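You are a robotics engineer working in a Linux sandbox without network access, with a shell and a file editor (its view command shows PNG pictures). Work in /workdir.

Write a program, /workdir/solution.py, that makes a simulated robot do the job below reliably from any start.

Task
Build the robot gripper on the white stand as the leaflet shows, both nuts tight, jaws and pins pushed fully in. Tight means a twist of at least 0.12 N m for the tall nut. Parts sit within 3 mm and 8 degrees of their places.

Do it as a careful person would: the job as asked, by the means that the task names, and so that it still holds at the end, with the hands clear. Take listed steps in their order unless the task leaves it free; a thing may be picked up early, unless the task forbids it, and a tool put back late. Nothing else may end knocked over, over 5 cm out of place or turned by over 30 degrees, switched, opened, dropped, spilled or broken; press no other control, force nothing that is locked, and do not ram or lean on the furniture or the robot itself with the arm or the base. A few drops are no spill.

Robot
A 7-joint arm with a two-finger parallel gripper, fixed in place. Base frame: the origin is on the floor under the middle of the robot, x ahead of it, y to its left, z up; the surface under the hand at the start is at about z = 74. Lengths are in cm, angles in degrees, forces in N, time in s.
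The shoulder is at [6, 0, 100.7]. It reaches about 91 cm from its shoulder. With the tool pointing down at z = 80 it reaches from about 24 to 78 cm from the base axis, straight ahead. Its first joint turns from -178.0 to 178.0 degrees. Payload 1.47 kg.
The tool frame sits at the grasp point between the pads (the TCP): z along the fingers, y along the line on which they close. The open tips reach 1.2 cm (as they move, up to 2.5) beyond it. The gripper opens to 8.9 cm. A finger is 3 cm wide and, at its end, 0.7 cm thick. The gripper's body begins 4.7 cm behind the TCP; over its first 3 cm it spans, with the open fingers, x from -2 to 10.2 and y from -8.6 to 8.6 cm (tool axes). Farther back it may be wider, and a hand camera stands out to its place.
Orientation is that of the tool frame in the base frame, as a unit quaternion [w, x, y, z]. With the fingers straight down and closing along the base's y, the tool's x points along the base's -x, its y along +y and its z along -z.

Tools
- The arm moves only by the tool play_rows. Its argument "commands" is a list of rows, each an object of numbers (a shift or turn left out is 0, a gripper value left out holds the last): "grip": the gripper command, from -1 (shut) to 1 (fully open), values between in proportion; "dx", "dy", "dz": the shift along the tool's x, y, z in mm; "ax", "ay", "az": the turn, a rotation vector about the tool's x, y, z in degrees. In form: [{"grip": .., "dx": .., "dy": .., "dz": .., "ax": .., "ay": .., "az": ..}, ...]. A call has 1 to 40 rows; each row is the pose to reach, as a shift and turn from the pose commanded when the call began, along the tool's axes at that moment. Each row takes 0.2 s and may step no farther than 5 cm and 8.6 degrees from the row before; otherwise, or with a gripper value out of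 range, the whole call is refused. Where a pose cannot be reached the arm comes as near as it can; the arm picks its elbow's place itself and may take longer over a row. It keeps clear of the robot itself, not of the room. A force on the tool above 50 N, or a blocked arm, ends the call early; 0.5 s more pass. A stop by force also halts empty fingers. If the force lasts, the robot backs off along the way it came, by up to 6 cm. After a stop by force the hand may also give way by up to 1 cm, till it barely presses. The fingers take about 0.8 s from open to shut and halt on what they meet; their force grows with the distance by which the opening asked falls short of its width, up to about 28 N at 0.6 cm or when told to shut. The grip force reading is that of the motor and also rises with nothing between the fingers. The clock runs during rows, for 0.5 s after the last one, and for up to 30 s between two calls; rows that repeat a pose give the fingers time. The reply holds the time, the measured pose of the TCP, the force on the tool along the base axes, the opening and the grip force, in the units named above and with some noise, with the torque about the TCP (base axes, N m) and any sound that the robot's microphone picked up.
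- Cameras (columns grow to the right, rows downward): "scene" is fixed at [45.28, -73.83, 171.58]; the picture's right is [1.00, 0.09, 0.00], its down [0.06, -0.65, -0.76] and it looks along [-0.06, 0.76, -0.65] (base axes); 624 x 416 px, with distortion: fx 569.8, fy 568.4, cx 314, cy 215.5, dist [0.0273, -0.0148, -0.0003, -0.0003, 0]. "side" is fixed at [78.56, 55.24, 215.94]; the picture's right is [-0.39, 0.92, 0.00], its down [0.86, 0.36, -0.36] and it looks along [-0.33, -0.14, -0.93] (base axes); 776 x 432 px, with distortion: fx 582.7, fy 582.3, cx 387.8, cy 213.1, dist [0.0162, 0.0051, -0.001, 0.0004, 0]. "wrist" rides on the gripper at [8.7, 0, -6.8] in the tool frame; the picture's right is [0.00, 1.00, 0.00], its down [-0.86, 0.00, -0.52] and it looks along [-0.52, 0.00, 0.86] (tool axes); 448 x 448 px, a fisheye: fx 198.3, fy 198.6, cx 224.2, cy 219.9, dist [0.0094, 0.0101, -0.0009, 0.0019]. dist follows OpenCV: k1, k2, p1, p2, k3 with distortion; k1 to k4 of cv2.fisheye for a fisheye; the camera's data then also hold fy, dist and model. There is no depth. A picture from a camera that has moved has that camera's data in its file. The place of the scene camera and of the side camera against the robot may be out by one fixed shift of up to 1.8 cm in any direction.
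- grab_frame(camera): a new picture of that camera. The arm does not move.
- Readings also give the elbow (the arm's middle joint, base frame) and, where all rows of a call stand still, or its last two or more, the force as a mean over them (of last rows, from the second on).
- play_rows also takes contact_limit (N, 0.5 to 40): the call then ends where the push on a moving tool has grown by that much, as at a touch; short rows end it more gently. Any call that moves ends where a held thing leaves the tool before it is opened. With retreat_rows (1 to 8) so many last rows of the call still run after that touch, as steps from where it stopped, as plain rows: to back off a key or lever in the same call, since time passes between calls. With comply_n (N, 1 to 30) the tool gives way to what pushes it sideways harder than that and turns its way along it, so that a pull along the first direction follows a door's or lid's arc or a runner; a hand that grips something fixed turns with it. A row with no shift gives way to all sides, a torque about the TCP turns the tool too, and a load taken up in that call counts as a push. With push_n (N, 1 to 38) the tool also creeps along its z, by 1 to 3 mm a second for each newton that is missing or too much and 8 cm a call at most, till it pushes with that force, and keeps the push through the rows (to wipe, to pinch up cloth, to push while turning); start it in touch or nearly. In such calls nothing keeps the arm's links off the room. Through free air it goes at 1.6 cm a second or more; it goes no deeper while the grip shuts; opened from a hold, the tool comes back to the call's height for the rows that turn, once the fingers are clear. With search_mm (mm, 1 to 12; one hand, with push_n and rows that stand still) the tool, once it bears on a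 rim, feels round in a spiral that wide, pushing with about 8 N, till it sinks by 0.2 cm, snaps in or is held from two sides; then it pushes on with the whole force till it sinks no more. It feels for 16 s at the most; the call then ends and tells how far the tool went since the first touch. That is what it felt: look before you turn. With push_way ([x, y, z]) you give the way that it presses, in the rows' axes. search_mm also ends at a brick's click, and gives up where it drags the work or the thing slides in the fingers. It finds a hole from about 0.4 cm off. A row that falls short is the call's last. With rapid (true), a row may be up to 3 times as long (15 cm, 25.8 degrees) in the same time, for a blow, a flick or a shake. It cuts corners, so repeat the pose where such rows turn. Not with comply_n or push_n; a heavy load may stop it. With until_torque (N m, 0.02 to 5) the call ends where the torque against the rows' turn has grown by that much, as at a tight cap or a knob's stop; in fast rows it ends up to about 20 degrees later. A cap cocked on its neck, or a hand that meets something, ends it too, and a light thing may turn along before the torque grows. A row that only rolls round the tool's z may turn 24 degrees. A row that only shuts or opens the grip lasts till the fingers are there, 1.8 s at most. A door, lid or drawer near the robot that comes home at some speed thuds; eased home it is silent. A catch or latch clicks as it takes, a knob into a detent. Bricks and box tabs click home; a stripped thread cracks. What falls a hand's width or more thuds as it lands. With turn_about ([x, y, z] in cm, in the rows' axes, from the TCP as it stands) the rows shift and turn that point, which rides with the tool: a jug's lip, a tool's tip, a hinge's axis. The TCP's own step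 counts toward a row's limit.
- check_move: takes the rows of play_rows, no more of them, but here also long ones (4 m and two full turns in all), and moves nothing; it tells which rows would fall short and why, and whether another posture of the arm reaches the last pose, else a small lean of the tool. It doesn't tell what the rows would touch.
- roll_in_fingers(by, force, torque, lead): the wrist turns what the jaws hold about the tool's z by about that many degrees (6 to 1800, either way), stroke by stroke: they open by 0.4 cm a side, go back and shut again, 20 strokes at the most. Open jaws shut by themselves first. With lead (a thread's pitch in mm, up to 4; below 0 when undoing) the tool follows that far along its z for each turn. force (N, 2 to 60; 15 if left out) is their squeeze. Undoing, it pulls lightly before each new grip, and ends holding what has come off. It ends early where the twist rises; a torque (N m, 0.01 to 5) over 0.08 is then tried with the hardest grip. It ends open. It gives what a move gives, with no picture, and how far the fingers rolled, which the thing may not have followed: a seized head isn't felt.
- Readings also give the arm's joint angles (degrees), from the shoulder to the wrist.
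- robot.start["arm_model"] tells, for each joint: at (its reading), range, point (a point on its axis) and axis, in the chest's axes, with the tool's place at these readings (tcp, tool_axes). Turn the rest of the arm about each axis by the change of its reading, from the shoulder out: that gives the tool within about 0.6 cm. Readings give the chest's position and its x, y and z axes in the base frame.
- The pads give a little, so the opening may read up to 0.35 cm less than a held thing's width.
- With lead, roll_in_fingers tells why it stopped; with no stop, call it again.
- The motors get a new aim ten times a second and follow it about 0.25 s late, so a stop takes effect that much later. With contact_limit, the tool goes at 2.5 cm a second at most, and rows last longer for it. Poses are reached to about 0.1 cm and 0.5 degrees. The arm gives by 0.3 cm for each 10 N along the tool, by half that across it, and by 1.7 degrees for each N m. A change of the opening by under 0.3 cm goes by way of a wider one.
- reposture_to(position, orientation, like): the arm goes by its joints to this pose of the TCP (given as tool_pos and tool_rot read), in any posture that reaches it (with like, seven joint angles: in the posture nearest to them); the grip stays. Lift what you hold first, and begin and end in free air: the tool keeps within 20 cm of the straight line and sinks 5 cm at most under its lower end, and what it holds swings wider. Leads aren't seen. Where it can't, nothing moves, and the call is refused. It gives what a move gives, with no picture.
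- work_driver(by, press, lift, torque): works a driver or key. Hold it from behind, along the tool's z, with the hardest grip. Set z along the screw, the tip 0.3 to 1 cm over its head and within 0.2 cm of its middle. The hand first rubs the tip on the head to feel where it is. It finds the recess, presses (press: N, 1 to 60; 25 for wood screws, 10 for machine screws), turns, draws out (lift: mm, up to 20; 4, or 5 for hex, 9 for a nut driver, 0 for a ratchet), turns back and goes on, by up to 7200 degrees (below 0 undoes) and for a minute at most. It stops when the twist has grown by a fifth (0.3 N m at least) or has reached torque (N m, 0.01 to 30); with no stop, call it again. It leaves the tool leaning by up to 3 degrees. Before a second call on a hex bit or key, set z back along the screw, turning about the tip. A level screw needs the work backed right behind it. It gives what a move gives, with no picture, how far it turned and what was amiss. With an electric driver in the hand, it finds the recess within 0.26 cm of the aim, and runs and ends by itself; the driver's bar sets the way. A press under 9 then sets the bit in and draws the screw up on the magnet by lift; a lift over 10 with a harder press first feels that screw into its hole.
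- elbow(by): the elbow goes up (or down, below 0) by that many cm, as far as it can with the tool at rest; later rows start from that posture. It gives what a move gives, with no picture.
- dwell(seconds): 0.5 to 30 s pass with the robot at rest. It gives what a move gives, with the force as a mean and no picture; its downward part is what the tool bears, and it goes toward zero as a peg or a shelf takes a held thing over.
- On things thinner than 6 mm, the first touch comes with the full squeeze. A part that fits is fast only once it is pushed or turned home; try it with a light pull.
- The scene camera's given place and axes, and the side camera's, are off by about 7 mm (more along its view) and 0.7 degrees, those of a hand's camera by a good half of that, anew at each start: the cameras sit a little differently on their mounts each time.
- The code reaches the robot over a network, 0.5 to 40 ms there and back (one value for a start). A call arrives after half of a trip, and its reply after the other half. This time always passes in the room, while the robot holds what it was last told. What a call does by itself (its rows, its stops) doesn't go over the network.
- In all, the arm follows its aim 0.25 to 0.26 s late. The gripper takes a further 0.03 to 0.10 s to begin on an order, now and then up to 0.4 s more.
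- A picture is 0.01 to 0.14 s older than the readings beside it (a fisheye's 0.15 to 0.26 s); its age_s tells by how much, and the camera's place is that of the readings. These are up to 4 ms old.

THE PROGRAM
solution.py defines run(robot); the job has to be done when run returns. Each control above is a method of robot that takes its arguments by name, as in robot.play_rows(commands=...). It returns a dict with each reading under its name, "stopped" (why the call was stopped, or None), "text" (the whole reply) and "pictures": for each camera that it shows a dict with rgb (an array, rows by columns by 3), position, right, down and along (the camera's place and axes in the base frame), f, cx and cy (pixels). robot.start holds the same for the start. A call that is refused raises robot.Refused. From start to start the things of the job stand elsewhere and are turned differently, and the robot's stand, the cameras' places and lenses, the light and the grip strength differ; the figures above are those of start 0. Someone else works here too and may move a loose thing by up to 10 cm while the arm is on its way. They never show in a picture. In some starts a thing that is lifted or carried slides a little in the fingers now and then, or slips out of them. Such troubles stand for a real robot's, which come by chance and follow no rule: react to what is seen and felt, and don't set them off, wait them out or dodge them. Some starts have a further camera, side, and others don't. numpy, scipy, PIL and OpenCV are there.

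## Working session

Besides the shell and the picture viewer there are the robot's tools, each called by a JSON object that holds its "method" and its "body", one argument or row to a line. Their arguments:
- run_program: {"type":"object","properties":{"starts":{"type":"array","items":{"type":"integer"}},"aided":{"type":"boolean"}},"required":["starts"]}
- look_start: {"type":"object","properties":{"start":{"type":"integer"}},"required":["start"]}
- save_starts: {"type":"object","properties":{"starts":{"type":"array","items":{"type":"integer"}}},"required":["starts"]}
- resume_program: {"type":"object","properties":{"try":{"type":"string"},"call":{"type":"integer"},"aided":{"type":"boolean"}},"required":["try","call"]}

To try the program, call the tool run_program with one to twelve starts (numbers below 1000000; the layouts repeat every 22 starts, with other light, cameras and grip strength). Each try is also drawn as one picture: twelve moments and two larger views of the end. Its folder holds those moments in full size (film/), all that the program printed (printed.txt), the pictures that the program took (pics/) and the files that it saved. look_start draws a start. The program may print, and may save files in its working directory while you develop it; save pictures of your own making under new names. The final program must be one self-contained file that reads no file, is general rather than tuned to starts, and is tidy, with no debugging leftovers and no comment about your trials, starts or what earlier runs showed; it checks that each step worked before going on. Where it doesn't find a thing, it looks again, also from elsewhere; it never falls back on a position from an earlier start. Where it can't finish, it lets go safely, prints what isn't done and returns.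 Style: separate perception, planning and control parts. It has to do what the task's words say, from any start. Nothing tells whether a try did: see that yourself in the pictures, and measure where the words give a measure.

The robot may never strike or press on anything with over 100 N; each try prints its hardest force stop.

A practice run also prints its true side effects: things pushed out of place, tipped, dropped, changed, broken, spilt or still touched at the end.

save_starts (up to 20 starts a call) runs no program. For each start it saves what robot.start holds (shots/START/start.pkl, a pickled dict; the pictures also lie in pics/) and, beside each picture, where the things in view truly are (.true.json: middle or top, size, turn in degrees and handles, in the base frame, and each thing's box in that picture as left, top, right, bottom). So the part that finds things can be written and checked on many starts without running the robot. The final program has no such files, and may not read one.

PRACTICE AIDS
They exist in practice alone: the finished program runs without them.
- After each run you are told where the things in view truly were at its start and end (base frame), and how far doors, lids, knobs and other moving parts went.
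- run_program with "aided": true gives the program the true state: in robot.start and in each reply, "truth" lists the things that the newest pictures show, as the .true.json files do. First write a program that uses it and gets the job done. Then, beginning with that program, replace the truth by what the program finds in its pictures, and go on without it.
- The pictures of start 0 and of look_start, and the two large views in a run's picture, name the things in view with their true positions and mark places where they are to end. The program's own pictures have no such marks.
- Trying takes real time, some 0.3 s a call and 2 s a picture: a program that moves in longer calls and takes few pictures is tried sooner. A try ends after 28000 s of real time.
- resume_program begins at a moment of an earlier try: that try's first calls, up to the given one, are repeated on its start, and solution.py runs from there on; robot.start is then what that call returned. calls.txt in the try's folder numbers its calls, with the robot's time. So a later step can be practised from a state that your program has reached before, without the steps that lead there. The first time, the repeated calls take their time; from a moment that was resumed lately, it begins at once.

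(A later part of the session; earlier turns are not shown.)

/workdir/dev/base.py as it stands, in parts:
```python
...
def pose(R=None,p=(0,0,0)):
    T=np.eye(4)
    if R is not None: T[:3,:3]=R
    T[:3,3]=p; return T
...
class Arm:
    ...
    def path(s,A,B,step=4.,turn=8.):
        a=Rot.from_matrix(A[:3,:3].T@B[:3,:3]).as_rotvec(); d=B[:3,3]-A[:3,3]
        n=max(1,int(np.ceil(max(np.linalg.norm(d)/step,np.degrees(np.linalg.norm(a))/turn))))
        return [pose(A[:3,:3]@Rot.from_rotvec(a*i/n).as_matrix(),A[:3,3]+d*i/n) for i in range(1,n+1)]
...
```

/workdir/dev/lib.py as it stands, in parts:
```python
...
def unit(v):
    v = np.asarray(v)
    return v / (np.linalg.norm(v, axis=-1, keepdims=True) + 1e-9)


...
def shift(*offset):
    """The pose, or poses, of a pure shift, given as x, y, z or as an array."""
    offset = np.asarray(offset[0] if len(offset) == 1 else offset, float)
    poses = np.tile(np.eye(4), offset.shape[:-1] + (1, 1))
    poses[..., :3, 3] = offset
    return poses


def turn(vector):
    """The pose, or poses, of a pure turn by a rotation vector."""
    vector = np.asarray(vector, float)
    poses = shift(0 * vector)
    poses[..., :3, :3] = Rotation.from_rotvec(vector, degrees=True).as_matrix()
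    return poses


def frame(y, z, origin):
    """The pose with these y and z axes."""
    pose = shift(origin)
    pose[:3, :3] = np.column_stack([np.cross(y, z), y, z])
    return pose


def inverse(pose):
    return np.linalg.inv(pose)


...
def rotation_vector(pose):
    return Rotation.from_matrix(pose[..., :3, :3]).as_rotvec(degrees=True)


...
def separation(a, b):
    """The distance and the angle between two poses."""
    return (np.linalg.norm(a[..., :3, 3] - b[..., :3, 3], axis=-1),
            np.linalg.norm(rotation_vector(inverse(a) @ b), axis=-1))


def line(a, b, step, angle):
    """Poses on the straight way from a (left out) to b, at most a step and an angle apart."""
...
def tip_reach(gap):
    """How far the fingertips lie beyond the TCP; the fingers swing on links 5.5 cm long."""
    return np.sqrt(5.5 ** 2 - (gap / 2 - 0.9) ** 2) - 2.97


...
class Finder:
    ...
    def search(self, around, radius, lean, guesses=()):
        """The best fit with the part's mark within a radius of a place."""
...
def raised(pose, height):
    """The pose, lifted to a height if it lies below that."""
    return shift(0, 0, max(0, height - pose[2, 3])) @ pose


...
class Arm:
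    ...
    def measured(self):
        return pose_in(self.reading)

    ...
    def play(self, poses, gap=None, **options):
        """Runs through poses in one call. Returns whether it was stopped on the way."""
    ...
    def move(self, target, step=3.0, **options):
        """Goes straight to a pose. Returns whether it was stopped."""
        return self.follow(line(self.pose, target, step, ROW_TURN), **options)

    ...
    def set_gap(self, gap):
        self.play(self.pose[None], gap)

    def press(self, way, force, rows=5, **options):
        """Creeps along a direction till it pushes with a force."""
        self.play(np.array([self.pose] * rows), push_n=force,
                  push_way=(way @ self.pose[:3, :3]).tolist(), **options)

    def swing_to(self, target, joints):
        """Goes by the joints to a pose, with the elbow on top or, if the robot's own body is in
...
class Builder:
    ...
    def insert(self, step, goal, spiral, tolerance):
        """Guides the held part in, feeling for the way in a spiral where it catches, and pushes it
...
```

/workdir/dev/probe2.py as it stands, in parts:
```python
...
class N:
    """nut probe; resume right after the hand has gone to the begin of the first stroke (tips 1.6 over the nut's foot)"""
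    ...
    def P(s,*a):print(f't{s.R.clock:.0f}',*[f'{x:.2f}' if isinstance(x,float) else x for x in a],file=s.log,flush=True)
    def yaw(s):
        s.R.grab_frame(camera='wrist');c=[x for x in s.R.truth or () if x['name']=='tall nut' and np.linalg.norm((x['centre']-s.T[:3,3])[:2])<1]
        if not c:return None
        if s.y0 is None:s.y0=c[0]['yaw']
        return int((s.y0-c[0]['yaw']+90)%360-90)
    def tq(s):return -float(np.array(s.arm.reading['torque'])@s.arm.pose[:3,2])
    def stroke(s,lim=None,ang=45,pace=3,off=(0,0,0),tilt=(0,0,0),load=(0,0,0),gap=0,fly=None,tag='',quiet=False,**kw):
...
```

```bash
cd /workdir; cut -c1-150 runs/023_start2005/log.txt
```

```text
t663 start 0 [39.63 29.76 86.73] [ 19.9   4.   21.7 130.3  -1.8  45.9 -59.3]
t667 {lim: 0.06} + turned 2 tq -0.04 f [0.8, 0.1, -0.5] gap 1.65 1.65 19.90 YAW 0 
t670 {lim: 0.08} + turned 1 tq -0.02 f [0.3, 0.3, 0.7] gap 1.64 1.64 19.80 YAW 0 
t679 {lim: 0.09} + turned 42 tq -0.04 f [0.0, 0.8, 0.6] gap 1.64 1.64 20.10 YAW 2 
t688 {lim: 0.1} - turned 45 tq 0.11 f [0.7, 0.0, 0.2] gap 1.62 1.62 20.50 YAW 3 
t698 {lim: 0.11} - turned 45 tq 0.03 f [0.1, -0.6, 0.4] gap 1.64 1.64 20.00 YAW 4 
t706 {lim: 0.12} - turned 45 tq 0.07 f [0.3, 0.1, 0.0] gap 1.64 1.64 19.40 YAW 5 
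t714 {} - turned 45 tq 0.08 f [0.2, -0.4, -0.5] gap 1.64 1.64 19.90 YAW 6 
t721 {} - turned 45 tq 0.04 f [-0.9, 0.3, -0.1] gap 1.64 1.64 20.20 YAW 7 
t729 {} - turned 45 tq 0.06 f [-1.0, 0.6, 0.1] gap 1.62 1.62 19.00 YAW 7 
t736 {} - turned 45 tq 0.05 f [-0.4, 0.3, -0.2] gap 1.66 1.66 19.60 YAW 8 
t744 {} - turned 45 tq 0.08 f [-1.1, 0.3, 0.3] gap 1.65 1.65 19.80 YAW 8 
t751 {} - turned 45 tq 0.04 f [-0.6, -0.3, 0.1] gap 1.65 1.65 19.80 YAW 9 
t756 {ang: 120, pace: 24} - turned 120 tq 0.02 f [0.0, -0.4, 0.8] gap 1.62 1.62 20.20 YAW 9 
t764 {ang: 120, pace: 24} - turned 120 tq 0.05 f [-0.1, -1.6, 0.5] gap 1.63 1.63 19.60 YAW 10 
t769 ERR {'ang': 140, 'pace': 70, 'rapid': True} row 1 steps farther than a row can; nothing moved
t776 {off: (0, 0, -0.5)} - turned 45 tq 0.07 f [-0.3, 0.5, -0.6] gap 1.62 1.62 19.70 YAW 10 
t784 {off: (0, 0, -0.5)} - turned 45 tq 0.04 f [-0.4, 0.1, 0.7] gap 1.62 1.62 20.20 YAW 10 
t791 {off: (0, 0, 0.25)} - turned 45 tq 0.09 f [-0.6, -0.7, -0.1] gap 1.65 1.65 20.70 YAW 11 
t799 {off: (0, 0, 0.25)} - turned 45 tq 0.05 f [1.2, 0.2, 0.2] gap 1.63 1.63 20.00 YAW 11 
t805 {ang: 80, pace: 8, fly: 2.6} - turned 80 tq -0.00 f [0.5, -0.7, -0.4] gap 2.63 1.64 19.40 YAW 12 
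t812 {ang: 80, pace: 8, fly: 2.6} - turned 80 tq 0.05 f [0.9, -1.1, 0.5] gap 2.66 1.62 19.80 YAW 12 
t819 {ang: 80, pace: 8, fly: 2.6} - turned 80 tq -0.00 f [-0.6, -0.5, 0.4] gap 2.63 1.65 20.00 YAW 12 
t826 {ang: 160, pace: 20, fly: 5} - turned 160 tq 0.09 f [-0.4, -1.3, 1.1] gap 4.97 1.61 19.30 YAW 13 
t836 {ang: 160, pace: 20, fly: 5} - turned 160 tq 0.03 f [0.1, -0.9, 0.0] gap 4.93 1.63 19.60 YAW 14 
t845 {ang: 160, pace: 20, fly: 5} - turned 160 tq 0.10 f [-1.3, -1.3, -0.4] gap 4.95 1.63 19.80 YAW 14 
t856 {load: (0, 0.12, 0)} - turned 45 tq 0.06 f [-3.2, 0.3, 0.0] gap 1.64 1.64 20.00 YAW 14 
t864 {load: (0, 0.12, 0)} - turned 45 tq 0.04 f [-2.4, 3.0, 0.7] gap 1.64 1.64 19.70 YAW 14 
t872 {load: (0, 0.25, 0)} - turned 44 tq 0.07 f [-3.4, 2.0, 0.8] gap 1.65 1.65 19.60 YAW 15 
t881 {load: (0, 0.25, 0)} - turned 44 tq 0.03 f [-4.5, 2.2, 0.1] gap 1.64 1.64 19.80 YAW 15 
t888 {tilt: (6, 0, 0)} - turned 45 tq 0.07 f [-0.3, 0.8, 0.9] gap 1.74 1.74 19.50 YAW 15 
t896 {tilt: (6, 0, 0)} - turned 44 tq 0.03 f [-1.7, -0.2, 3.7] gap 1.74 1.74 20.00 YAW 15 
t903 {tilt: (0, 10, 0), off: (0, 0, -0.2)} - turned 44 tq 0.03 f [0.5, 0.8, 0.7] gap 1.62 1.62 19.70 YAW 16 
t910 {tilt: (0, 10, 0), off: (0, 0, -0.2)} - turned 44 tq 0.01 f [-0.6, -0.6, 0.0] gap 1.63 1.63 19.40 YAW 16 
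t918 {off: (1.2, 0, 0)} - turned 45 tq 0.01 f [-0.2, 0.5, 0.4] gap 1.64 1.64 20.10 YAW 16 
t925 {off: (1.2, 0, 0)} - turned 45 tq 0.03 f [1.2, 1.3, -0.8] gap 1.65 1.65 19.80 YAW 16 
t934 {off: (1.45, 0, 0)} - turned 45 tq 0.02 f [3.7, 4.6, 0.4] gap 1.64 1.53 19.90 YAW 16 
t942 {off: (1.45, 0, 0)} - turned 45 tq 0.01 f [5.5, 13.6, -1.8] gap 1.67 0.01 14.60 YAW 16 
```

```bash
cd /workdir; cat >> dev/probe2.py <<'P'
    def top(s,force,gap=1.2,lim=None,ang=45,pace=3,tag=''):
        arm=s.arm;over=s.T@shift((-1.0-0.4+tip_reach(1.6)-tip_reach(gap))*Z)
        arm.move(raised(arm.pose,over[2,3]));arm.move(over);arm.set_gap(gap)
        arm.move(over@shift(.8*Z),step=.15,contact_limit=3);z0=arm.measured[2,3]
        arm.press(-Z,force);f0=arm.reading['ft_force'];T0=arm.pose
        kw=dict(until_torque=lim) if lim else {}
        st=arm.play(line(arm.pose,arm.pose@turn(ang*Z),1,pace),push_n=force,**kw)
        r=arm.reading;a=rotation_vector(inverse(T0)@arm.measured)[2];q=s.tq();z1=arm.measured[2,3];d=(arm.measured-over)[:2,3]
        arm.move(raised(arm.pose,over[2,3]),step=.5)
        s.P('top',force,gap,lim,tag,'+' if st else '-','turned',round(a),'tq',q,'f0',f0,'f',r['ft_force'],'z',z0-over[2,3],z1-over[2,3],d,'gap',r['finger_gap'],'YAW',s.yaw(),(r['stopped'] or '')[:60],r.get('heard') or '')
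        return st
P
cat > solution.py <<'P'
import sys
sys.path.insert(0,'/workdir/dev')
import probe2
def run(robot):
    n=probe2.N(robot)
    for i in range(2):n.stroke()
    for f in (10,20,20,30,30,38,38):n.top(f)
    for l in (.1,.12,.14,.16,.18,.2):n.top(38,lim=l)
    for g in (1.35,1.35,0.8):n.top(38,gap=g)
P
```

```text
(no output)
```

{"method": "resume_program", "body": {
  "try": "022_start2005",
  "call": 367,
  "aided": true
}}

```text
start 2005: the program crashed; ended at 716 s after 42 calls; force stops 0; side effects: pg nut0 is still touched; picture: runs/024_start2005/film.png
truly, at the start (base frame, cm): adapter plate middle [50.9, 38.7, 74.5], turned 144.0 degrees; flat gasket middle [29.6, 51.1, 75.6], turned -45.0 degrees; gripper housing middle [11.1, 48.3, 76.6], turned 105.0 degrees; return spring middle [47.2, 27.6, 75.5], turned -75.0 degrees; gripper piston middle [30.2, 74.9, 75.7], turned 69.0 degrees; piston sensor middle [30.2, 61.1, 76.2], turned 5.0 degrees; jaw guide middle [32.4, 24.3, 75.0], turned -16.0 degrees; base jaw middle [24.0, 44.2, 76.8], turned 85.0 degrees; gripper finger middle [63.0, -11.5, 77.1], turned 53.0 degrees; locking pin middle [73.8, 3.5, 74.7], turned -86.0 degrees; finger pad middle [52.8, 8.3, 75.8], turned 166.0 degrees; base jaw middle [69.4, 24.7, 76.0], turned -157.0 degrees; gripper finger middle [39.6, 17.2, 77.1], turned 35.0 degrees; locking pin middle [63.7, 17.5, 75.5], turned -43.0 degrees; finger pad middle [49.1, 2.8, 75.5], turned 84.0 degrees; tall nut middle [53.0, 22.8, 76.1], turned -131.0 degrees
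truly, at the end (base frame, cm): adapter plate middle [41.7, 31.9, 77.5], turned 135.0 degrees; gripper housing middle [42.5, 31.1, 80.1], turned -45.0 degrees; gripper piston middle [41.7, 31.8, 82.2], turned -61.0 degrees; piston sensor middle [42.3, 27.4, 80.9], turned 67.0 degrees; jaw guide middle [41.8, 31.8, 82.9], turned -45.0 degrees; base jaw middle [24.0, 44.2, 76.8], turned 85.0 degrees; gripper finger middle [63.0, -11.5, 77.1], turned 53.0 degrees; locking pin middle [73.8, 3.5, 74.7], turned -86.0 degrees; finger pad middle [52.8, 8.3, 75.8], turned 166.0 degrees; base jaw middle [69.4, 24.7, 76.0], turned -157.0 degrees; gripper finger middle [39.6, 17.2, 77.1], turned 35.0 degrees; locking pin middle [63.7, 17.5, 75.5], turned -43.0 degrees; finger pad middle [49.1, 2.8, 75.5], turned 84.0 degrees; tall nut middle [39.6, 29.7, 83.9], turned -117.0 degrees; tall nut middle [51.1, 19.2, 76.1], turned -80.0 degrees; leaflet middle [63.1, 54.4, 87.3], turned -51.0 degrees
Traceback (most recent call last):
  File "solution.py", line 7, in run
    for f in (10,20,20,30,30,38,38):n.top(f)
                                    ~~~~~^^^
  File "/workdir/dev/probe2.py", line 39, in top
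    st=arm.play(line(arm.pose,arm.pose@turn(ang*Z),1,pace),push_n=force,**kw)
  File "/workdir/dev/lib.py", line 2057, in play
    stopped = self.command(self.robot.play_rows, commands=rows, **options)
  File "/workdir/dev/lib.py", line 2046, in command
    raise Mishap("the part has slipped out of the fingers")
lib.Mishap: the part has slipped out of the fingers
```

```bash
cd /workdir; cut -c1-220 runs/024_start2005/log.txt
```

```text
t663 start 0 [39.63 29.76 86.73] [ 19.9   4.   21.7 130.3  -1.8  45.9 -59.3]
t670  - turned 45 tq 0.04 f [0.6, 0.0, -0.5] gap 1.65 1.65 19.90 YAW 1 
t677  - turned 45 tq 0.08 f [0.9, -0.1, 0.3] gap 1.66 1.66 19.90 YAW 2 
t688 top 10 1.20 None  - turned 45 tq 0.05 f0 [-0.7, -1.6, 9.1] f [-0.5, -1.0, 8.5] z -0.37 -0.38 [ 0.04 -0.03] gap 1.23 YAW 2  
t698 top 20 1.20 None  - turned 45 tq 0.02 f0 [-2.9, -5.3, 20.3] f [-5.9, -5.8, 20.7] z -0.36 -0.43 [0.07 0.01] gap 1.34 YAW 3  
t708 top 20 1.20 None  - turned 45 tq 0.08 f0 [-3.0, -5.7, 19.6] f [0.5, -2.2, 19.2] z -0.37 -0.42 [0.12 0.2 ] gap 1.33 YAW 3  
```

```bash
cd /workdir && cat > solution.py <<'P'
import sys
sys.path.insert(0,'/workdir/dev')
import probe2
def run(robot):
    n=probe2.N(robot)
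    def top(*a,**k):
        try:n.top(*a,**k)
        except Exception as e:n.P('ERR',a,k,str(e)[:100],n.arm.reading['stopped'],n.arm.gap,n.arm.reading['ft_force'])
    for i in range(2):n.stroke()
    for f in (20,30,38,38):top(f,gap=0)
    for l in (.06,.08,.1,.12,.14,.16):top(38,gap=0,lim=l)
    for l in (.08,.1,.12,.14,.16):top(38,gap=0.7,lim=l)
P
```

```text
(no output)
```

{"method": "resume_program", "body": {
  "try": "022_start2005",
  "call": 367,
  "aided": true
}}

```text
start 2005: the program ran to its end; ended at 801 s after 132 calls; force stops 0; side effects: none; picture: runs/025_start2005/film.png
truly, at the start (base frame, cm): adapter plate middle [50.9, 38.7, 74.5], turned 144.0 degrees; flat gasket middle [29.6, 51.1, 75.6], turned -45.0 degrees; gripper housing middle [11.1, 48.3, 76.6], turned 105.0 degrees; return spring middle [47.2, 27.6, 75.5], turned -75.0 degrees; gripper piston middle [30.2, 74.9, 75.7], turned 69.0 degrees; piston sensor middle [30.2, 61.1, 76.2], turned 5.0 degrees; jaw guide middle [32.4, 24.3, 75.0], turned -16.0 degrees; base jaw middle [24.0, 44.2, 76.8], turned 85.0 degrees; gripper finger middle [63.0, -11.5, 77.1], turned 53.0 degrees; locking pin middle [73.8, 3.5, 74.7], turned -86.0 degrees; finger pad middle [52.8, 8.3, 75.8], turned 166.0 degrees; base jaw middle [69.4, 24.7, 76.0], turned -157.0 degrees; gripper finger middle [39.6, 17.2, 77.1], turned 35.0 degrees; locking pin middle [63.7, 17.5, 75.5], turned -43.0 degrees; finger pad middle [49.1, 2.8, 75.5], turned 84.0 degrees; tall nut middle [53.0, 22.8, 76.1], turned -131.0 degrees
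truly, at the end (base frame, cm): adapter plate middle [41.7, 31.9, 77.5], turned 135.0 degrees; gripper housing middle [42.5, 31.1, 80.1], turned -45.0 degrees; gripper piston middle [41.7, 31.8, 82.2], turned -60.0 degrees; piston sensor middle [42.4, 27.4, 80.9], turned 67.0 degrees; jaw guide middle [41.8, 31.8, 82.9], turned -45.0 degrees; base jaw middle [24.0, 44.2, 76.8], turned 85.0 degrees; gripper finger middle [63.0, -11.5, 77.1], turned 53.0 degrees; locking pin middle [73.8, 3.5, 74.7], turned -86.0 degrees; finger pad middle [52.8, 8.3, 75.8], turned 166.0 degrees; base jaw middle [69.4, 24.7, 76.0], turned -157.0 degrees; gripper finger middle [39.6, 17.2, 77.1], turned 35.0 degrees; locking pin middle [63.7, 17.5, 75.5], turned -43.0 degrees; finger pad middle [49.1, 2.8, 75.5], turned 84.0 degrees; tall nut middle [39.6, 29.7, 83.9], turned -128.0 degrees; tall nut middle [51.1, 19.2, 76.1], turned -80.0 degrees; leaflet middle [63.1, 54.4, 87.3], turned -51.0 degrees
```

```bash
cd /workdir; cut -c1-200 runs/025_start2005/log.txt
```

```text
t663 start 0 [39.63 29.76 86.73] [ 19.9   4.   21.7 130.3  -1.8  45.9 -59.3]
t670  - turned 45 tq 0.04 f [0.6, 0.0, -0.5] gap 1.65 1.65 19.90 YAW 1 
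t677  - turned 45 tq 0.06 f [0.5, 0.3, 0.6] gap 1.64 1.64 19.80 YAW 2 
t688 top 20 0 None  - turned 45 tq 0.13 f0 [-8.0, -6.0, 19.7] f [2.5, -5.5, 18.6] z -0.38 -0.38 [ 0.39 -0.05] gap 0.00 YAW 3  
t699 top 30 0 None  - turned 45 tq 0.14 f0 [-10.8, -10.8, 31.7] f [-0.8, -8.3, 29.9] z -0.36 -0.39 [0.34 0.11] gap 0.00 YAW 7  
t709 top 38 0 None  - turned 45 tq 0.24 f0 [-14.3, -12.3, 38.7] f [-2.5, -13.7, 39.2] z -0.36 -0.38 [0.3  0.44] gap 0.00 YAW 14  
t720 top 38 0 None  - turned 45 tq 0.27 f0 [-13.9, -13.4, 40.0] f [1.0, -12.3, 38.7] z -0.36 -0.37 [0.49 0.66] gap 0.00 YAW None  
t728 top 38 0 0.06  + turned 10 tq 0.01 f0 [-13.9, -12.1, 37.4] f [-0.9, 0.3, 1.8] z -0.35 -0.37 [-0.3   1.13] gap 0.00 YAW 9 stopped in row 5: the torque grew by the amount asked; the c 
t735 top 38 0 0.08  + turned 1 tq 0.04 f0 [-15.4, -13.5, 40.3] f [0.9, -0.7, 2.4] z -0.37 -0.38 [0.23 0.08] gap 0.00 YAW 9 stopped in row 2: the torque grew by the amount asked; the c 
t742 top 38 0 0.10  + turned 1 tq 0.03 f0 [-15.7, -13.9, 40.0] f [-0.6, -1.1, 2.9] z -0.38 -0.40 [0.04 0.17] gap 0.00 YAW 10 stopped in row 2: the torque grew by the amount asked; the c 
t749 top 38 0 0.12  + turned 3 tq 0.02 f0 [-13.8, -13.5, 37.9] f [-0.3, -1.5, 4.3] z -0.39 -0.37 [0.17 0.07] gap 0.00 YAW 10 stopped in row 2: the torque grew by the amount asked; the c 
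t755 top 38 0 0.14  + turned 0 tq 0.02 f0 [-13.7, -13.4, 38.8] f [-0.9, -1.3, 4.4] z -0.38 -0.38 [0.04 0.09] gap 0.00 YAW 11 stopped in row 2: the torque grew by the amount asked; the c 
t767 top 38 0 0.16  + turned 35 tq -0.00 f0 [-15.0, -12.8, 37.1] f [-1.6, -0.1, 1.8] z -0.38 -0.36 [0.57 0.22] gap 0.00 YAW 13 stopped in row 13: the torque grew by the amount asked; the  
t774 top 38 0.70 0.08  + turned 0 tq 0.03 f0 [-11.0, -10.9, 38.3] f [-1.7, -1.8, 4.5] z -0.34 -0.37 [0.2  0.07] gap 0.83 YAW 14 stopped in row 2: the torque grew by the amount asked; the c 
t781 top 38 0.70 0.10  + turned 0 tq -0.01 f0 [-11.5, -11.2, 39.1] f [-1.9, -1.8, 3.8] z -0.35 -0.37 [0.25 0.11] gap 0.82 YAW 14 stopped in row 2: the torque grew by the amount asked; the c 
t788 top 38 0.70 0.12  + turned 0 tq 0.03 f0 [-9.7, -11.2, 37.8] f [-1.4, -1.8, 3.8] z -0.36 -0.35 [0.24 0.1 ] gap 0.85 YAW 14 stopped in row 2: the torque grew by the amount asked; the c 
t794 top 38 0.70 0.14  + turned 1 tq 0.02 f0 [-11.8, -12.9, 38.8] f [0.4, -0.1, 1.6] z -0.35 -0.37 [0.22 0.11] gap 0.80 YAW 14 stopped in row 2: the torque grew by the amount asked; the c 
t801 top 38 0.70 0.16  + turned 0 tq 0.02 f0 [-11.8, -9.8, 38.5] f [-1.3, -1.1, 3.2] z -0.35 -0.37 [0.26 0.07] gap 0.86 YAW 15 stopped in row 2: the torque grew by the amount asked; the c 
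```

```bash
cd /workdir; cat >> dev/probe2.py <<'P'
    def thumb(s,force,side=1,h=1.65,drags=(.4,.4,.4),lead=.6,tag=''):
        arm=s.arm;c=s.T[:3,3]-(1.6+tip_reach(1.6))*Z
        rad=unit(c*(1,1,0));way=side*np.cross(Z,rad);t=np.cross(Z,way)
        at=c+(h+tip_reach(8.9))*Z+(4.45-.8)*way-lead*t
        T=min((frame(y,-Z,at) for y in (way,-way)),key=lambda T:separation(T,s.T@turn(60*Z))[1])
        back=shift(-.5*way)@T
        arm.move(raised(arm.pose,c[2]+6));arm.set_gap(8.9);arm.move(raised(back,c[2]+6));arm.move(back,step=1)
        arm.move(shift(.3*way)@T,step=.15,contact_limit=3)
        def L(w):
            r=arm.reading;f=np.array(r.get('mean force') or r['ft_force']);d=(arm.measured-T)[:3,3]
            tq=np.array(r['torque'])[2]+np.cross(arm.measured[:3,3]-c,f)[2]/100
            s.P(' ',w,'N,T,V',np.array([-f@way,-f@t,f[2]]),'tw',round(-f@t*.008,3),'tq',float(tq),'d',np.array([d@way,d@t,d[2]]),'rot',rotation_vector(inverse(T)@arm.measured),'gap',arm.gap,'YAW',s.yaw(),(r['stopped'] or '')[:60],r.get('heard') or '')
        s.P('thumb',force,side,arm.joints);L('touch')
        arm.press(way,force);L('press')
        for d in drags:
            p=line(arm.pose,shift(d*t)@arm.pose,.1,5)
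            arm.play(np.array([*p,p[-1],p[-1],p[-1]]),push_n=force,push_way=(way@arm.pose[:3,:3]).tolist());L('drag')
        arm.move(shift(-1.8*way)@arm.pose,step=.4);L('off')
P
cat > solution.py <<'P'
import sys
sys.path.insert(0,'/workdir/dev')
import probe2
def run(robot):
    n=probe2.N(robot)
    def th(*a,**k):
        try:n.thumb(*a,**k)
        except Exception as e:n.P('ERR',a,k,str(e)[:100],n.arm.reading['stopped'],n.arm.gap,n.arm.reading['ft_force'])
    for i in range(2):n.stroke()
    th(15);th(22,-1);th(28);th(32,-1);th(36)
P
```

```text
(no output)
```

{"method": "resume_program", "body": {
  "try": "022_start2005",
  "call": 367,
  "aided": true
}}

```text
start 2005: the program ran to its end; ended at 752 s after 92 calls; force stops 0; side effects: pg nut0 is still touched; picture: runs/026_start2005/film.png
truly, at the start (base frame, cm): adapter plate middle [50.9, 38.7, 74.5], turned 144.0 degrees; flat gasket middle [29.6, 51.1, 75.6], turned -45.0 degrees; gripper housing middle [11.1, 48.3, 76.6], turned 105.0 degrees; return spring middle [47.2, 27.6, 75.5], turned -75.0 degrees; gripper piston middle [30.2, 74.9, 75.7], turned 69.0 degrees; piston sensor middle [30.2, 61.1, 76.2], turned 5.0 degrees; jaw guide middle [32.4, 24.3, 75.0], turned -16.0 degrees; base jaw middle [24.0, 44.2, 76.8], turned 85.0 degrees; gripper finger middle [63.0, -11.5, 77.1], turned 53.0 degrees; locking pin middle [73.8, 3.5, 74.7], turned -86.0 degrees; finger pad middle [52.8, 8.3, 75.8], turned 166.0 degrees; base jaw middle [69.4, 24.7, 76.0], turned -157.0 degrees; gripper finger middle [39.6, 17.2, 77.1], turned 35.0 degrees; locking pin middle [63.7, 17.5, 75.5], turned -43.0 degrees; finger pad middle [49.1, 2.8, 75.5], turned 84.0 degrees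; tall nut middle [53.0, 22.8, 76.1], turned -131.0 degrees
truly, at the end (base frame, cm): adapter plate middle [41.7, 31.9, 77.5], turned 135.0 degrees; gripper housing middle [42.5, 31.1, 80.1], turned -46.0 degrees; gripper piston middle [41.7, 31.8, 82.2], turned -61.0 degrees; piston sensor middle [42.3, 27.4, 80.9], turned 67.0 degrees; jaw guide middle [41.8, 31.8, 82.9], turned -45.0 degrees; base jaw middle [24.0, 44.2, 76.8], turned 85.0 degrees; gripper finger middle [63.0, -11.5, 77.1], turned 53.0 degrees; locking pin middle [73.8, 3.5, 74.7], turned -86.0 degrees; finger pad middle [52.8, 8.3, 75.8], turned 166.0 degrees; base jaw middle [69.4, 24.7, 76.0], turned -157.0 degrees; gripper finger middle [39.6, 17.2, 77.1], turned 35.0 degrees; locking pin middle [63.7, 17.5, 75.5], turned -43.0 degrees; finger pad middle [49.1, 2.8, 75.5], turned 84.0 degrees; tall nut middle [39.6, 29.7, 83.9], turned -118.0 degrees; tall nut middle [51.1, 19.2, 76.1], turned -80.0 degrees; leaflet middle [63.1, 54.4, 87.3], turned -51.0 degrees
```

```bash
cd /workdir; sed 's/  */ /g' runs/026_start2005/log.txt | cut -c1-200
```

```text
t663 start 0 [39.63 29.76 86.73] [ 19.9 4. 21.7 130.3 -1.8 45.9 -59.3]
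t670 - turned 45 tq 0.04 f [0.6, 0.0, -0.5] gap 1.65 1.65 19.90 YAW 1 
t677 - turned 45 tq 0.07 f [0.8, -0.2, 0.3] gap 1.66 1.66 19.90 YAW 2 
t683 thumb 15 1 [ 24.7 7.4 21.5 128.7 -4. 44.5 12.1]
t683 touch N,T,V [0.26 0.18 0. ] tw 0.00 tq 0.01 d [-0.04 0.08 -0.02] rot [-0.14 0.07 0.18] gap 8.89 YAW 2 stopped in row 6: the force on the tool changed by as much a 
t685 press N,T,V [13.08 -0.1 -0.68] tw -0.00 tq 0.08 d [-0. 0.03 -0.03] rot [-0.36 -0. 0.54] gap 8.92 YAW 2 
t687 drag N,T,V [14.56 5.06 -1.6 ] tw 0.04 tq 0.03 d [0. 0.18 0.01] rot [-0.33 0.25 0.29] gap 8.92 YAW 2 
t689 drag N,T,V [14.7 4.64 -0.88] tw 0.04 tq 0.08 d [-0. 0.58 0.1 ] rot [-0.36 0.36 0.43] gap 8.92 YAW 2 
t691 drag N,T,V [14.84 4.71 0.14] tw 0.04 tq 0.05 d [0.02 0.94 0.13] rot [-0.36 0.36 0.54] gap 8.92 YAW 2 
t692 off N,T,V [ 0.86 -0.52 0.5 ] tw -0.00 tq 0.03 d [-0.82 1.22 -0.01] rot [-0.04 0.11 0.07] gap 8.88 YAW 2 
t698 thumb 22 -1 [ 19.6 4.1 17.4 132.3 -1.8 43.7 1.4]
t698 touch N,T,V [0.7 0.6 0.1] tw 0.01 tq -0.03 d [-0. -0. 0.01] rot [-0.04 0.11 0.07] gap 8.88 YAW 2 stopped in row 6: the force on the tool changed by as much a 
t700 press N,T,V [17.08 -1.63 -0.81] tw -0.01 tq -0.01 d [ 0.07 0.04 -0. ] rot [ 0.43 0.15 -1.02] gap 8.91 YAW 2 
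t702 drag N,T,V [22.27 5.8 2.02] tw 0.05 tq 0.03 d [ 0.08 0.1 -0.01] rot [ 0.58 -0.29 -1.74] gap 8.91 YAW 2 
t704 drag N,T,V [21.74 8.01 2.27] tw 0.06 tq 0.05 d [ 0.03 0.41 -0.1 ] rot [ 0.62 -0.4 -1.63] gap 8.91 YAW 2 
t706 drag N,T,V [22.06 8.01 0.3 ] tw 0.06 tq 0.04 d [ 0.04 0.75 -0.19] rot [ 0.54 -0.54 -1.63] gap 8.91 YAW 3 
t707 off N,T,V [-0.3 -0.4 0.1] tw -0.00 tq 0.00 d [-0.3 1.12 0.06] rot [-0.14 0.07 0.07] gap 8.85 YAW 3 
t713 thumb 28 1 [ 24.8 7.7 21.4 128.1 -3.7 45. 11.6]
t713 touch N,T,V [0.64 0.02 0.2 ] tw 0.00 tq -0.01 d [-0.06 -0.05 0.01] rot [ 0.18 -0.18 -0.04] gap 8.85 YAW 3 stopped in row 6: the force on the tool changed by as much a 
t715 press N,T,V [19.72 0.22 0.54] tw 0.00 tq -0.03 d [ 0.01 -0.12 -0.05] rot [-0.58 -0.44 0.9 ] gap 8.94 YAW 3 
t717 drag N,T,V [27.83 5.43 -1.23] tw 0.04 tq 0.07 d [ 0.02 -0.08 -0.03] rot [-0.33 -0.11 0.54] gap 8.94 YAW 3 
t719 drag N,T,V [27.71 9.06 -1.12] tw 0.07 tq 0.07 d [0.02 0.26 0.04] rot [-0.29 0.14 0.54] gap 8.94 YAW 3 
t721 drag N,T,V [27.74 9.23 -1.22] tw 0.07 tq 0.07 d [0.01 0.6 0.06] rot [-0.29 0.14 0.65] gap 8.94 YAW 3 
t722 off N,T,V [ 3.24 0.32 -0.1 ] tw 0.00 tq 0.02 d [-0.03 1.16 -0.05] rot [ 0.07 -0.22 0.07] gap 8.85 YAW 3 
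t728 thumb 32 -1 [ 19.7 4.1 17.3 132.3 -1.8 43.6 1.2]
t728 touch N,T,V [-0.02 -0.36 0. ] tw -0.00 tq 0.06 d [0.02 0.04 0.08] rot [-0.04 0.11 -0.07] gap 8.85 YAW 3 stopped in row 6: the force on the tool changed by as much a 
t730 press N,T,V [21.87 -1.95 -0.74] tw -0.02 tq -0.02 d [ 0.07 0.14 -0. ] rot [ 0.54 0.18 -1.63] gap 8.90 YAW 3 
t732 drag N,T,V [31.85 4.53 1.28] tw 0.04 tq 0.01 d [ 0.08 0.2 -0.01] rot [ 0.65 -0.14 -2.25] gap 8.90 YAW 3 
t734 drag N,T,V [32.11 13.1 5.06] tw 0.10 tq 0.06 d [ 0.09 0.28 -0.06] rot [ 1.12 -0.47 -2.87] gap 8.90 YAW 4 
t736 drag N,T,V [32.88 14.03 3.93] tw 0.11 tq 0.04 d [ 0.09 0.63 -0.19] rot [ 0.94 -0.65 -2.87] gap 8.90 YAW 4 
t737 off N,T,V [ 6.36 1.98 -0.2 ] tw 0.02 tq 0.01 d [ 0.02 1.22 -0.06] rot [ 0.11 0.04 -0.65] gap 8.90 YAW 4 
t743 thumb 36 1 [ 24.8 7.8 21.3 128.2 -3.6 44.8 11.5]
t743 touch N,T,V [0.7 0.1 0.9] tw 0.00 tq -0.05 d [-0.03 -0.03 -0.06] rot [ 0.33 -0.25 -0.07] gap 8.89 YAW 4 stopped in row 6: the force on the tool changed by as much a 
t745 press N,T,V [22.99 -0.22 0.07] tw -0.00 tq 0.10 d [ 0.02 -0.14 -0.12] rot [-0.58 -0.43 1.16] gap 8.93 YAW 4 
t747 drag N,T,V [35.93 7.45 -3.21] tw 0.06 tq 0.06 d [ 0.02 -0.09 -0.09] rot [-0.33 -0.11 0.69] gap 8.93 YAW 4 
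t749 drag N,T,V [35.72 11.18 -3.74] tw 0.09 tq 0.12 d [ 0.02 0.08 -0.05] rot [-0.14 0.07 0.54] gap 8.93 YAW 5 
t751 drag N,T,V [35.86 11.03 -2.63] tw 0.09 tq 0.13 d [0.02 0.44 0.01] rot [-0.29 0.14 0.65] gap 8.93 YAW 5 
t752 off N,T,V [9. 2.49 1.1 ] tw 0.02 tq 0.04 d [-0.02 0.86 0.06] rot [0.11 0.04 0.07] gap 8.93 YAW 5 
```

```bash
cd /workdir; cat >> dev/probe2.py <<'P'
    def edge(s,force,side=1,h=1.65,drags=(.4,.4,.4),lead=0,gap=0):
        arm=s.arm;c=s.T[:3,3]-(1.6+tip_reach(1.6))*Z
        rad=unit(c*(1,1,0));way=side*np.cross(Z,rad);t=np.cross(Z,way)
        at=c+(h+tip_reach(gap))*Z-(1.55+.8)*way-lead*t
        T=min((frame(y,-Z,at) for y in (t,-t)),key=lambda T:separation(T,s.T)[1])
        back=shift(-.5*way)@T
        arm.move(raised(arm.pose,c[2]+6));arm.set_gap(gap);arm.move(raised(back,c[2]+6));arm.swing_to(raised(back,c[2]+6),arm.joints);arm.move(back,step=1)
        arm.move(shift(.3*way)@T,step=.15,contact_limit=3)
        def L(w):
            r=arm.reading;f=np.array(r.get('mean force') or r['ft_force']);d=(arm.measured-T)[:3,3]
            tq=np.array(r['torque'])[2]+np.cross(arm.measured[:3,3]-c,f)[2]/100
            s.P(' ',w,'N,T,V',np.array([-f@way,-f@t,f[2]]),'mu',float(f@t/(f@way)),'tw',str(round(-f@t*.008,3)),'tq',float(tq),'d',np.array([d@way,d@t,d[2]]),'rot',rotation_vector(inverse(T)@arm.measured),'YAW',s.yaw(),(r['stopped'] or '')[:20],r.get('heard') or '')
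        s.P('edge',force,side,lead,gap,arm.joints)
        arm.press(way,force,rows=10);L('press')
        for d in drags:
            p=line(arm.pose,shift(d*t)@arm.pose,.1,5)
            arm.play(np.array([*p,p[-1],p[-1],p[-1]]),push_n=force,push_way=(way@arm.pose[:3,:3]).tolist());L('drag')
        arm.move(shift(-2.5*way)@arm.pose,step=.4);L('off')
P
cat > solution.py <<'P'
import sys
sys.path.insert(0,'/workdir/dev')
import probe2
def run(robot):
    n=probe2.N(robot)
    def th(*a,**k):
        try:n.edge(*a,**k)
        except Exception as e:n.P('ERR',a,k,str(e)[:100],n.arm.reading['stopped'],n.arm.gap,n.arm.reading['ft_force'])
    for i in range(2):n.stroke()
    th(10,lead=.5,drags=[.3]*4);th(20,lead=.5,drags=[.3]*5);th(30,lead=.5,drags=[.3]*6);th(38,-1,lead=.5,drags=[.3]*6)
P
```

```text
(no output)
```

{"method": "resume_program", "body": {
  "try": "022_start2005",
  "call": 367,
  "aided": true
}}

```text
start 2005: the program ran to its end; ended at 757 s after 94 calls; force stops 0; side effects: none; picture: runs/027_start2005/film.png
truly, at the start (base frame, cm): adapter plate middle [50.9, 38.7, 74.5], turned 144.0 degrees; flat gasket middle [29.6, 51.1, 75.6], turned -45.0 degrees; gripper housing middle [11.1, 48.3, 76.6], turned 105.0 degrees; return spring middle [47.2, 27.6, 75.5], turned -75.0 degrees; gripper piston middle [30.2, 74.9, 75.7], turned 69.0 degrees; piston sensor middle [30.2, 61.1, 76.2], turned 5.0 degrees; jaw guide middle [32.4, 24.3, 75.0], turned -16.0 degrees; base jaw middle [24.0, 44.2, 76.8], turned 85.0 degrees; gripper finger middle [63.0, -11.5, 77.1], turned 53.0 degrees; locking pin middle [73.8, 3.5, 74.7], turned -86.0 degrees; finger pad middle [52.8, 8.3, 75.8], turned 166.0 degrees; base jaw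 middle [69.4, 24.7, 76.0], turned -157.0 degrees; gripper finger middle [39.6, 17.2, 77.1], turned 35.0 degrees; locking pin middle [63.7, 17.5, 75.5], turned -43.0 degrees; finger pad middle [49.1, 2.8, 75.5], turned 84.0 degrees; tall nut middle [53.0, 22.8, 76.1], turned -131.0 degrees
truly, at the end (base frame, cm): adapter plate middle [41.7, 31.9, 77.5], turned 135.0 degrees; gripper housing middle [42.5, 31.1, 80.1], turned -46.0 degrees; gripper piston middle [41.7, 31.8, 82.2], turned -61.0 degrees; piston sensor middle [42.3, 27.4, 80.9], turned 67.0 degrees; jaw guide middle [41.8, 31.8, 82.9], turned -45.0 degrees; base jaw middle [24.0, 44.2, 76.8], turned 85.0 degrees; gripper finger middle [63.0, -11.5, 77.1], turned 53.0 degrees; locking pin middle [73.8, 3.5, 74.7], turned -86.0 degrees; finger pad middle [52.8, 8.3, 75.8], turned 166.0 degrees; base jaw middle [69.4, 24.7, 76.0], turned -157.0 degrees; gripper finger middle [39.6, 17.2, 77.1], turned 35.0 degrees; locking pin middle [63.7, 17.5, 75.5], turned -43.0 degrees; finger pad middle [49.1, 2.8, 75.5], turned 84.0 degrees; tall nut middle [39.6, 29.7, 83.9], turned -131.0 degrees; tall nut middle [51.1, 19.2, 76.1], turned -80.0 degrees; leaflet middle [63.1, 54.4, 87.3], turned -51.0 degrees
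```

```bash
cd /workdir; sed 's/  */ /g' runs/027_start2005/log.txt | cut -c1-200
```

```text
t663 start 0 [39.63 29.76 86.73] [ 19.9 4. 21.7 130.3 -1.8 45.9 -59.3]
t670 - turned 45 tq 0.04 f [0.6, 0.0, -0.5] gap 1.65 1.65 19.90 YAW 1 
t677 - turned 45 tq 0.08 f [0.9, -0.1, 0.3] gap 1.66 1.66 19.90 YAW 2 
t685 edge 10 1 0.50 0 [ 18.4 4.8 20.2 129.2 -2. 46.2 -86.7]
t688 press N,T,V [ 9.11 -0.11 0.1 ] mu -0.01 tw -0.001 tq 0.03 d [0.07 0.03 0.02] rot [ 0. -0.26 0.5 ] YAW 2 
t689 drag N,T,V [ 9.81 4.09 -2.29] mu 0.42 tw 0.033 tq 0.04 d [0.07 0.08 0.04] rot [-0.31 -0.36 0.65] YAW 2 
t691 drag N,T,V [10.18 3.58 -0.07] mu 0.35 tw 0.029 tq 0.04 d [0.02 0.43 0.11] rot [-0.31 -0.36 0.65] YAW 2 
t693 drag N,T,V [9.65 3.58 0.37] mu 0.37 tw 0.029 tq 0.03 d [0.05 0.72 0.09] rot [-0.15 -0.31 0.65] YAW 2 
t694 drag N,T,V [10.12 3.95 -0.72] mu 0.39 tw 0.032 tq 0.06 d [0.03 0.99 0.11] rot [-0.31 -0.36 0.65] YAW 2 
t696 off N,T,V [0.14 0.52 0. ] mu 3.71 tw 0.004 tq 0.01 d [-1.81 1.15 -0.01] rot [-0. 0.26 -0.02] YAW 2 
t702 edge 20 1 0.50 0 [ 18.4 4.8 20.3 129.1 -2.2 46.5 -86.9]
t705 press N,T,V [16.98 -1.31 0.41] mu -0.08 tw -0.01 tq 0.00 d [0.1 0.05 0.09] rot [ 0.15 -0.72 0.75] YAW 2 
t706 drag N,T,V [20.17 5.08 -2.45] mu 0.25 tw 0.041 tq 0.04 d [0.08 0.07 0.07] rot [-0.2 -0.67 0.91] YAW 2 
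t708 drag N,T,V [20.02 10. -4.61] mu 0.50 tw 0.08 tq 0.09 d [0.08 0.16 0.11] rot [-0.56 -0.87 1.06] YAW 2 
t710 drag N,T,V [20.12 8.92 -1.58] mu 0.44 tw 0.071 tq 0.11 d [0.05 0.52 0.19] rot [-0.46 -0.67 1.16] YAW 3 
t712 drag N,T,V [19.14 7.26 0.2 ] mu 0.38 tw 0.058 tq 0.10 d [0.07 0.79 0.22] rot [-0.46 -0.67 1.16] YAW 3 
t713 drag N,T,V [19.72 7.15 -0.34] mu 0.36 tw 0.057 tq 0.10 d [0.11 1.11 0.26] rot [-0.62 -0.72 1.32] YAW 3 
t715 off N,T,V [ 0.32 0.26 -0.3 ] mu 0.81 tw 0.002 tq 0.01 d [-1.14 1.41 0.02] rot [ 0.1 0.2 -0.02] YAW 3 
t721 edge 30 1 0.50 0 [ 18.3 4.9 20.3 129.1 -2.2 46.5 -86.9]
t724 press N,T,V [24.7 -2.04 0.67] mu -0.08 tw -0.016 tq -0.01 d [0.11 0.07 0.08] rot [ 0.36 -1.08 1.16] YAW 3 
t725 drag N,T,V [29.76 2.49 -1.45] mu 0.08 tw 0.02 tq -0.02 d [0.12 0.08 0.08] rot [ 0.05 -1.18 1.32] YAW 3 
t727 drag N,T,V [29.33 10.88 -5.87] mu 0.37 tw 0.087 tq 0.05 d [0.11 0.12 0.09] rot [-0.61 -1.23 1.52] YAW 3 
t729 drag N,T,V [29.58 15.38 -5.51] mu 0.52 tw 0.123 tq 0.14 d [0.1 0.22 0.11] rot [-1.13 -1.23 1.67] YAW 4 
t730 drag N,T,V [28.87 18.9 -1.43] mu 0.65 tw 0.151 tq 0.20 d [0.09 0.34 0.15] rot [-1.33 -1.13 1.83] YAW 7 
t732 drag N,T,V [28.98 23.84 -4.61] mu 0.82 tw 0.191 tq 0.20 d [0.07 0.48 0.14] rot [-1.64 -1.23 2.09] YAW 14 
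t734 drag N,T,V [29.09 10.89 -1.77] mu 0.37 tw 0.087 tq 0.16 d [0.13 1.21 0.29] rot [-0.92 -1.08 1.93] YAW 15 
t736 off N,T,V [-0.58 0.06 -1. ] mu -0.10 tw 0.0 tq -0.05 d [-0.47 1.74 -0.03] rot [ 0.1 0.21 -0.12] YAW 16 
t742 edge 38 -1 0.50 0 [ 21.3 3.6 23.4 130.7 -2.2 45.8 -80.6]
t744 press N,T,V [30.02 0.02 -0.62] mu 0.00 tw 0.0 tq 0.07 d [ 0.19 -0.08 0.07] rot [-0.26 1.54 -2.17] YAW None 
t746 drag N,T,V [38.25 6.22 2.14] mu 0.16 tw 0.05 tq 0.01 d [ 0.19 -0.06 0.07] rot [ 0.15 1.59 -2.17] YAW None 
t748 drag N,T,V [38.56 13.5 5.12] mu 0.35 tw 0.108 tq 0.06 d [ 0.19 -0.03 0.07] rot [ 0.61 1.49 -2.17] YAW None 
t750 drag N,T,V [39. 20.08 7.8 ] mu 0.51 tw 0.161 tq 0.12 d [ 0.19 -0. 0.09] rot [ 1.08 1.38 -1.91] YAW None 
t751 drag N,T,V [39.19 15.02 3.9 ] mu 0.38 tw 0.12 tq 0.11 d [ 0.13 0.48 -0.04] rot [ 0.92 1.59 -1.66] YAW None 
t753 drag N,T,V [38.43 15.14 2.89] mu 0.39 tw 0.121 tq 0.12 d [ 0.17 0.69 -0.09] rot [ 0.97 1.44 -1.5 ] YAW None 
t755 drag N,T,V [38.36 15.15 2.15] mu 0.39 tw 0.121 tq 0.12 d [ 0.18 0.97 -0.14] rot [ 1.08 1.64 -1.4 ] YAW None 
t757 off N,T,V [-0.56 -0.08 -0.7 ] mu 0.14 tw -0.001 tq -0.03 d [0.22 1.86 0.02] rot [-0.1 0.05 -0.12] YAW 18 
```

```bash
cd /workdir; python3 - <<'P'
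import glob,re,numpy as np
for r in sorted(glob.glob('runs/01[57]_*')+glob.glob('runs/021_*')):
    L=open(r+'/rec.txt').read().split('\n')
    tz=lambda l:float(re.search(r'torque: \[[^,]*,[^,]*,([^\]]*)\]',l).group(1))
    free=[tz(l) for l in L if ' dwell ' in l]
    st=[tz(l) for l in L if "'until_torque': 0.18" in l and 'stopped' not in l]
    g=[float(re.search(r'grip_force: ([\d.]+)',l).group(1)) for l in L if 'until_torque' in l]
    t=[('stopped' in l) for l in L if "'until_torque': 0.125" in l]
    rows=[re.search(r'in row (\d+)',l).group(1) for l in L if "'until_torque': 0.125" in l and 'stopped' in l]
    print(r[5:],f'noise {np.std(free):.3f} grip {np.mean(g):.0f} end tq {np.mean(st):.3f} per N {np.mean(st)/np.mean(g):.4f} t {sum(t)}/{len(t)}',rows)
P
```

```text
015_start31 noise 0.020 grip 28 end tq 0.076 per N 0.0027 t 2/2 ['4', '3']
015_start32 noise 0.021 grip 28 end tq 0.076 per N 0.0027 t 2/2 ['6', '2']
015_start33 noise 0.020 grip 28 end tq 0.088 per N 0.0032 t 2/2 ['2', '2']
015_start34 noise 0.019 grip 28 end tq 0.066 per N 0.0024 t 2/7 ['2', '4']
015_start36 noise 0.021 grip 28 end tq 0.058 per N 0.0021 t 2/2 ['5', '8']
015_start38 noise 0.019 grip 28 end tq 0.065 per N 0.0023 t 2/5 ['4', '6']
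015_start39 noise 0.021 grip 28 end tq 0.116 per N 0.0042 t 2/2 ['3', '2']
015_start40 noise 0.018 grip 28 end tq 0.049 per N 0.0018 t 2/3 ['2', '8']
015_start41 noise 0.021 grip 28 end tq 0.113 per N 0.0041 t 2/2 ['2', '2']
015_start42 noise 0.021 grip 28 end tq 0.062 per N 0.0022 t 2/2 ['6', '6']
015_start43 noise 0.021 grip 23 end tq 0.066 per N 0.0029 t 2/4 ['6', '5']
017_start22 noise 0.021 grip 21 end tq 0.085 per N 0.0041 t 2/6 ['4', '3']
017_start23 noise 0.022 grip 21 end tq 0.053 per N 0.0025 t 1/22 ['8']
017_start24 noise 0.020 grip 28 end tq 0.108 per N 0.0039 t 2/2 ['2', '2']
017_start25 noise 0.020 grip 28 end tq 0.078 per N 0.0028 t 2/2 ['3', '2']
017_start26 noise 0.023 grip 28 end tq 0.061 per N 0.0022 t 2/2 ['9', '11']
017_start27 noise 0.020 grip 26 end tq 0.070 per N 0.0027 t 2/2 ['4', '2']
017_start28 noise 0.019 grip 28 end tq 0.072 per N 0.0026 t 2/2 ['4', '10']
017_start29 noise 0.018 grip 28 end tq 0.039 per N 0.0014 t 2/2 ['4', '5']
017_start30 noise 0.021 grip 24 end tq 0.070 per N 0.0029 t 2/2 ['7', '13']
017_start35 noise 0.021 grip 27 end tq 0.048 per N 0.0018 t 2/4 ['5', '9']
017_start37 noise 0.020 grip 28 end tq 0.096 per N 0.0035 t 2/2 ['10', '2']
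021_start1021 noise 0.021 grip 28 end tq 0.104 per N 0.0037 t 2/2 ['3', '2']
021_start50 noise 0.021 grip 28 end tq 0.054 per N 0.0019 t 2/2 ['4', '6']
021_start51 noise 0.021 grip 28 end tq 0.062 per N 0.0022 t 2/2 ['11', '8']
021_start52 noise 0.019 grip 28 end tq 0.083 per N 0.0030 t 2/2 ['9', '10']
021_start53 noise 0.020 grip 24 end tq 0.073 per N 0.0031 t 2/2 ['5', '15']
021_start54 noise 0.020 grip 25 end tq 0.091 per N 0.0036 t 2/2 ['2', '3']
021_start55 noise 0.021 grip 28 end tq 0.090 per N 0.0032 t 2/3 ['2', '2']
021_start56 noise 0.020 grip 28 end tq 0.048 per N 0.0017 t 2/2 ['4', '5']
021_start57 noise 0.020 grip 28 end tq 0.092 per N 0.0033 t 2/2 ['2', '2']
021_start58 noise 0.021 grip 28 end tq 0.107 per N 0.0038 t 2/2 ['2', '2']
021_start59 noise 0.020 grip 28 end tq 0.084 per N 0.0030 t 2/2 ['8', '2']
```

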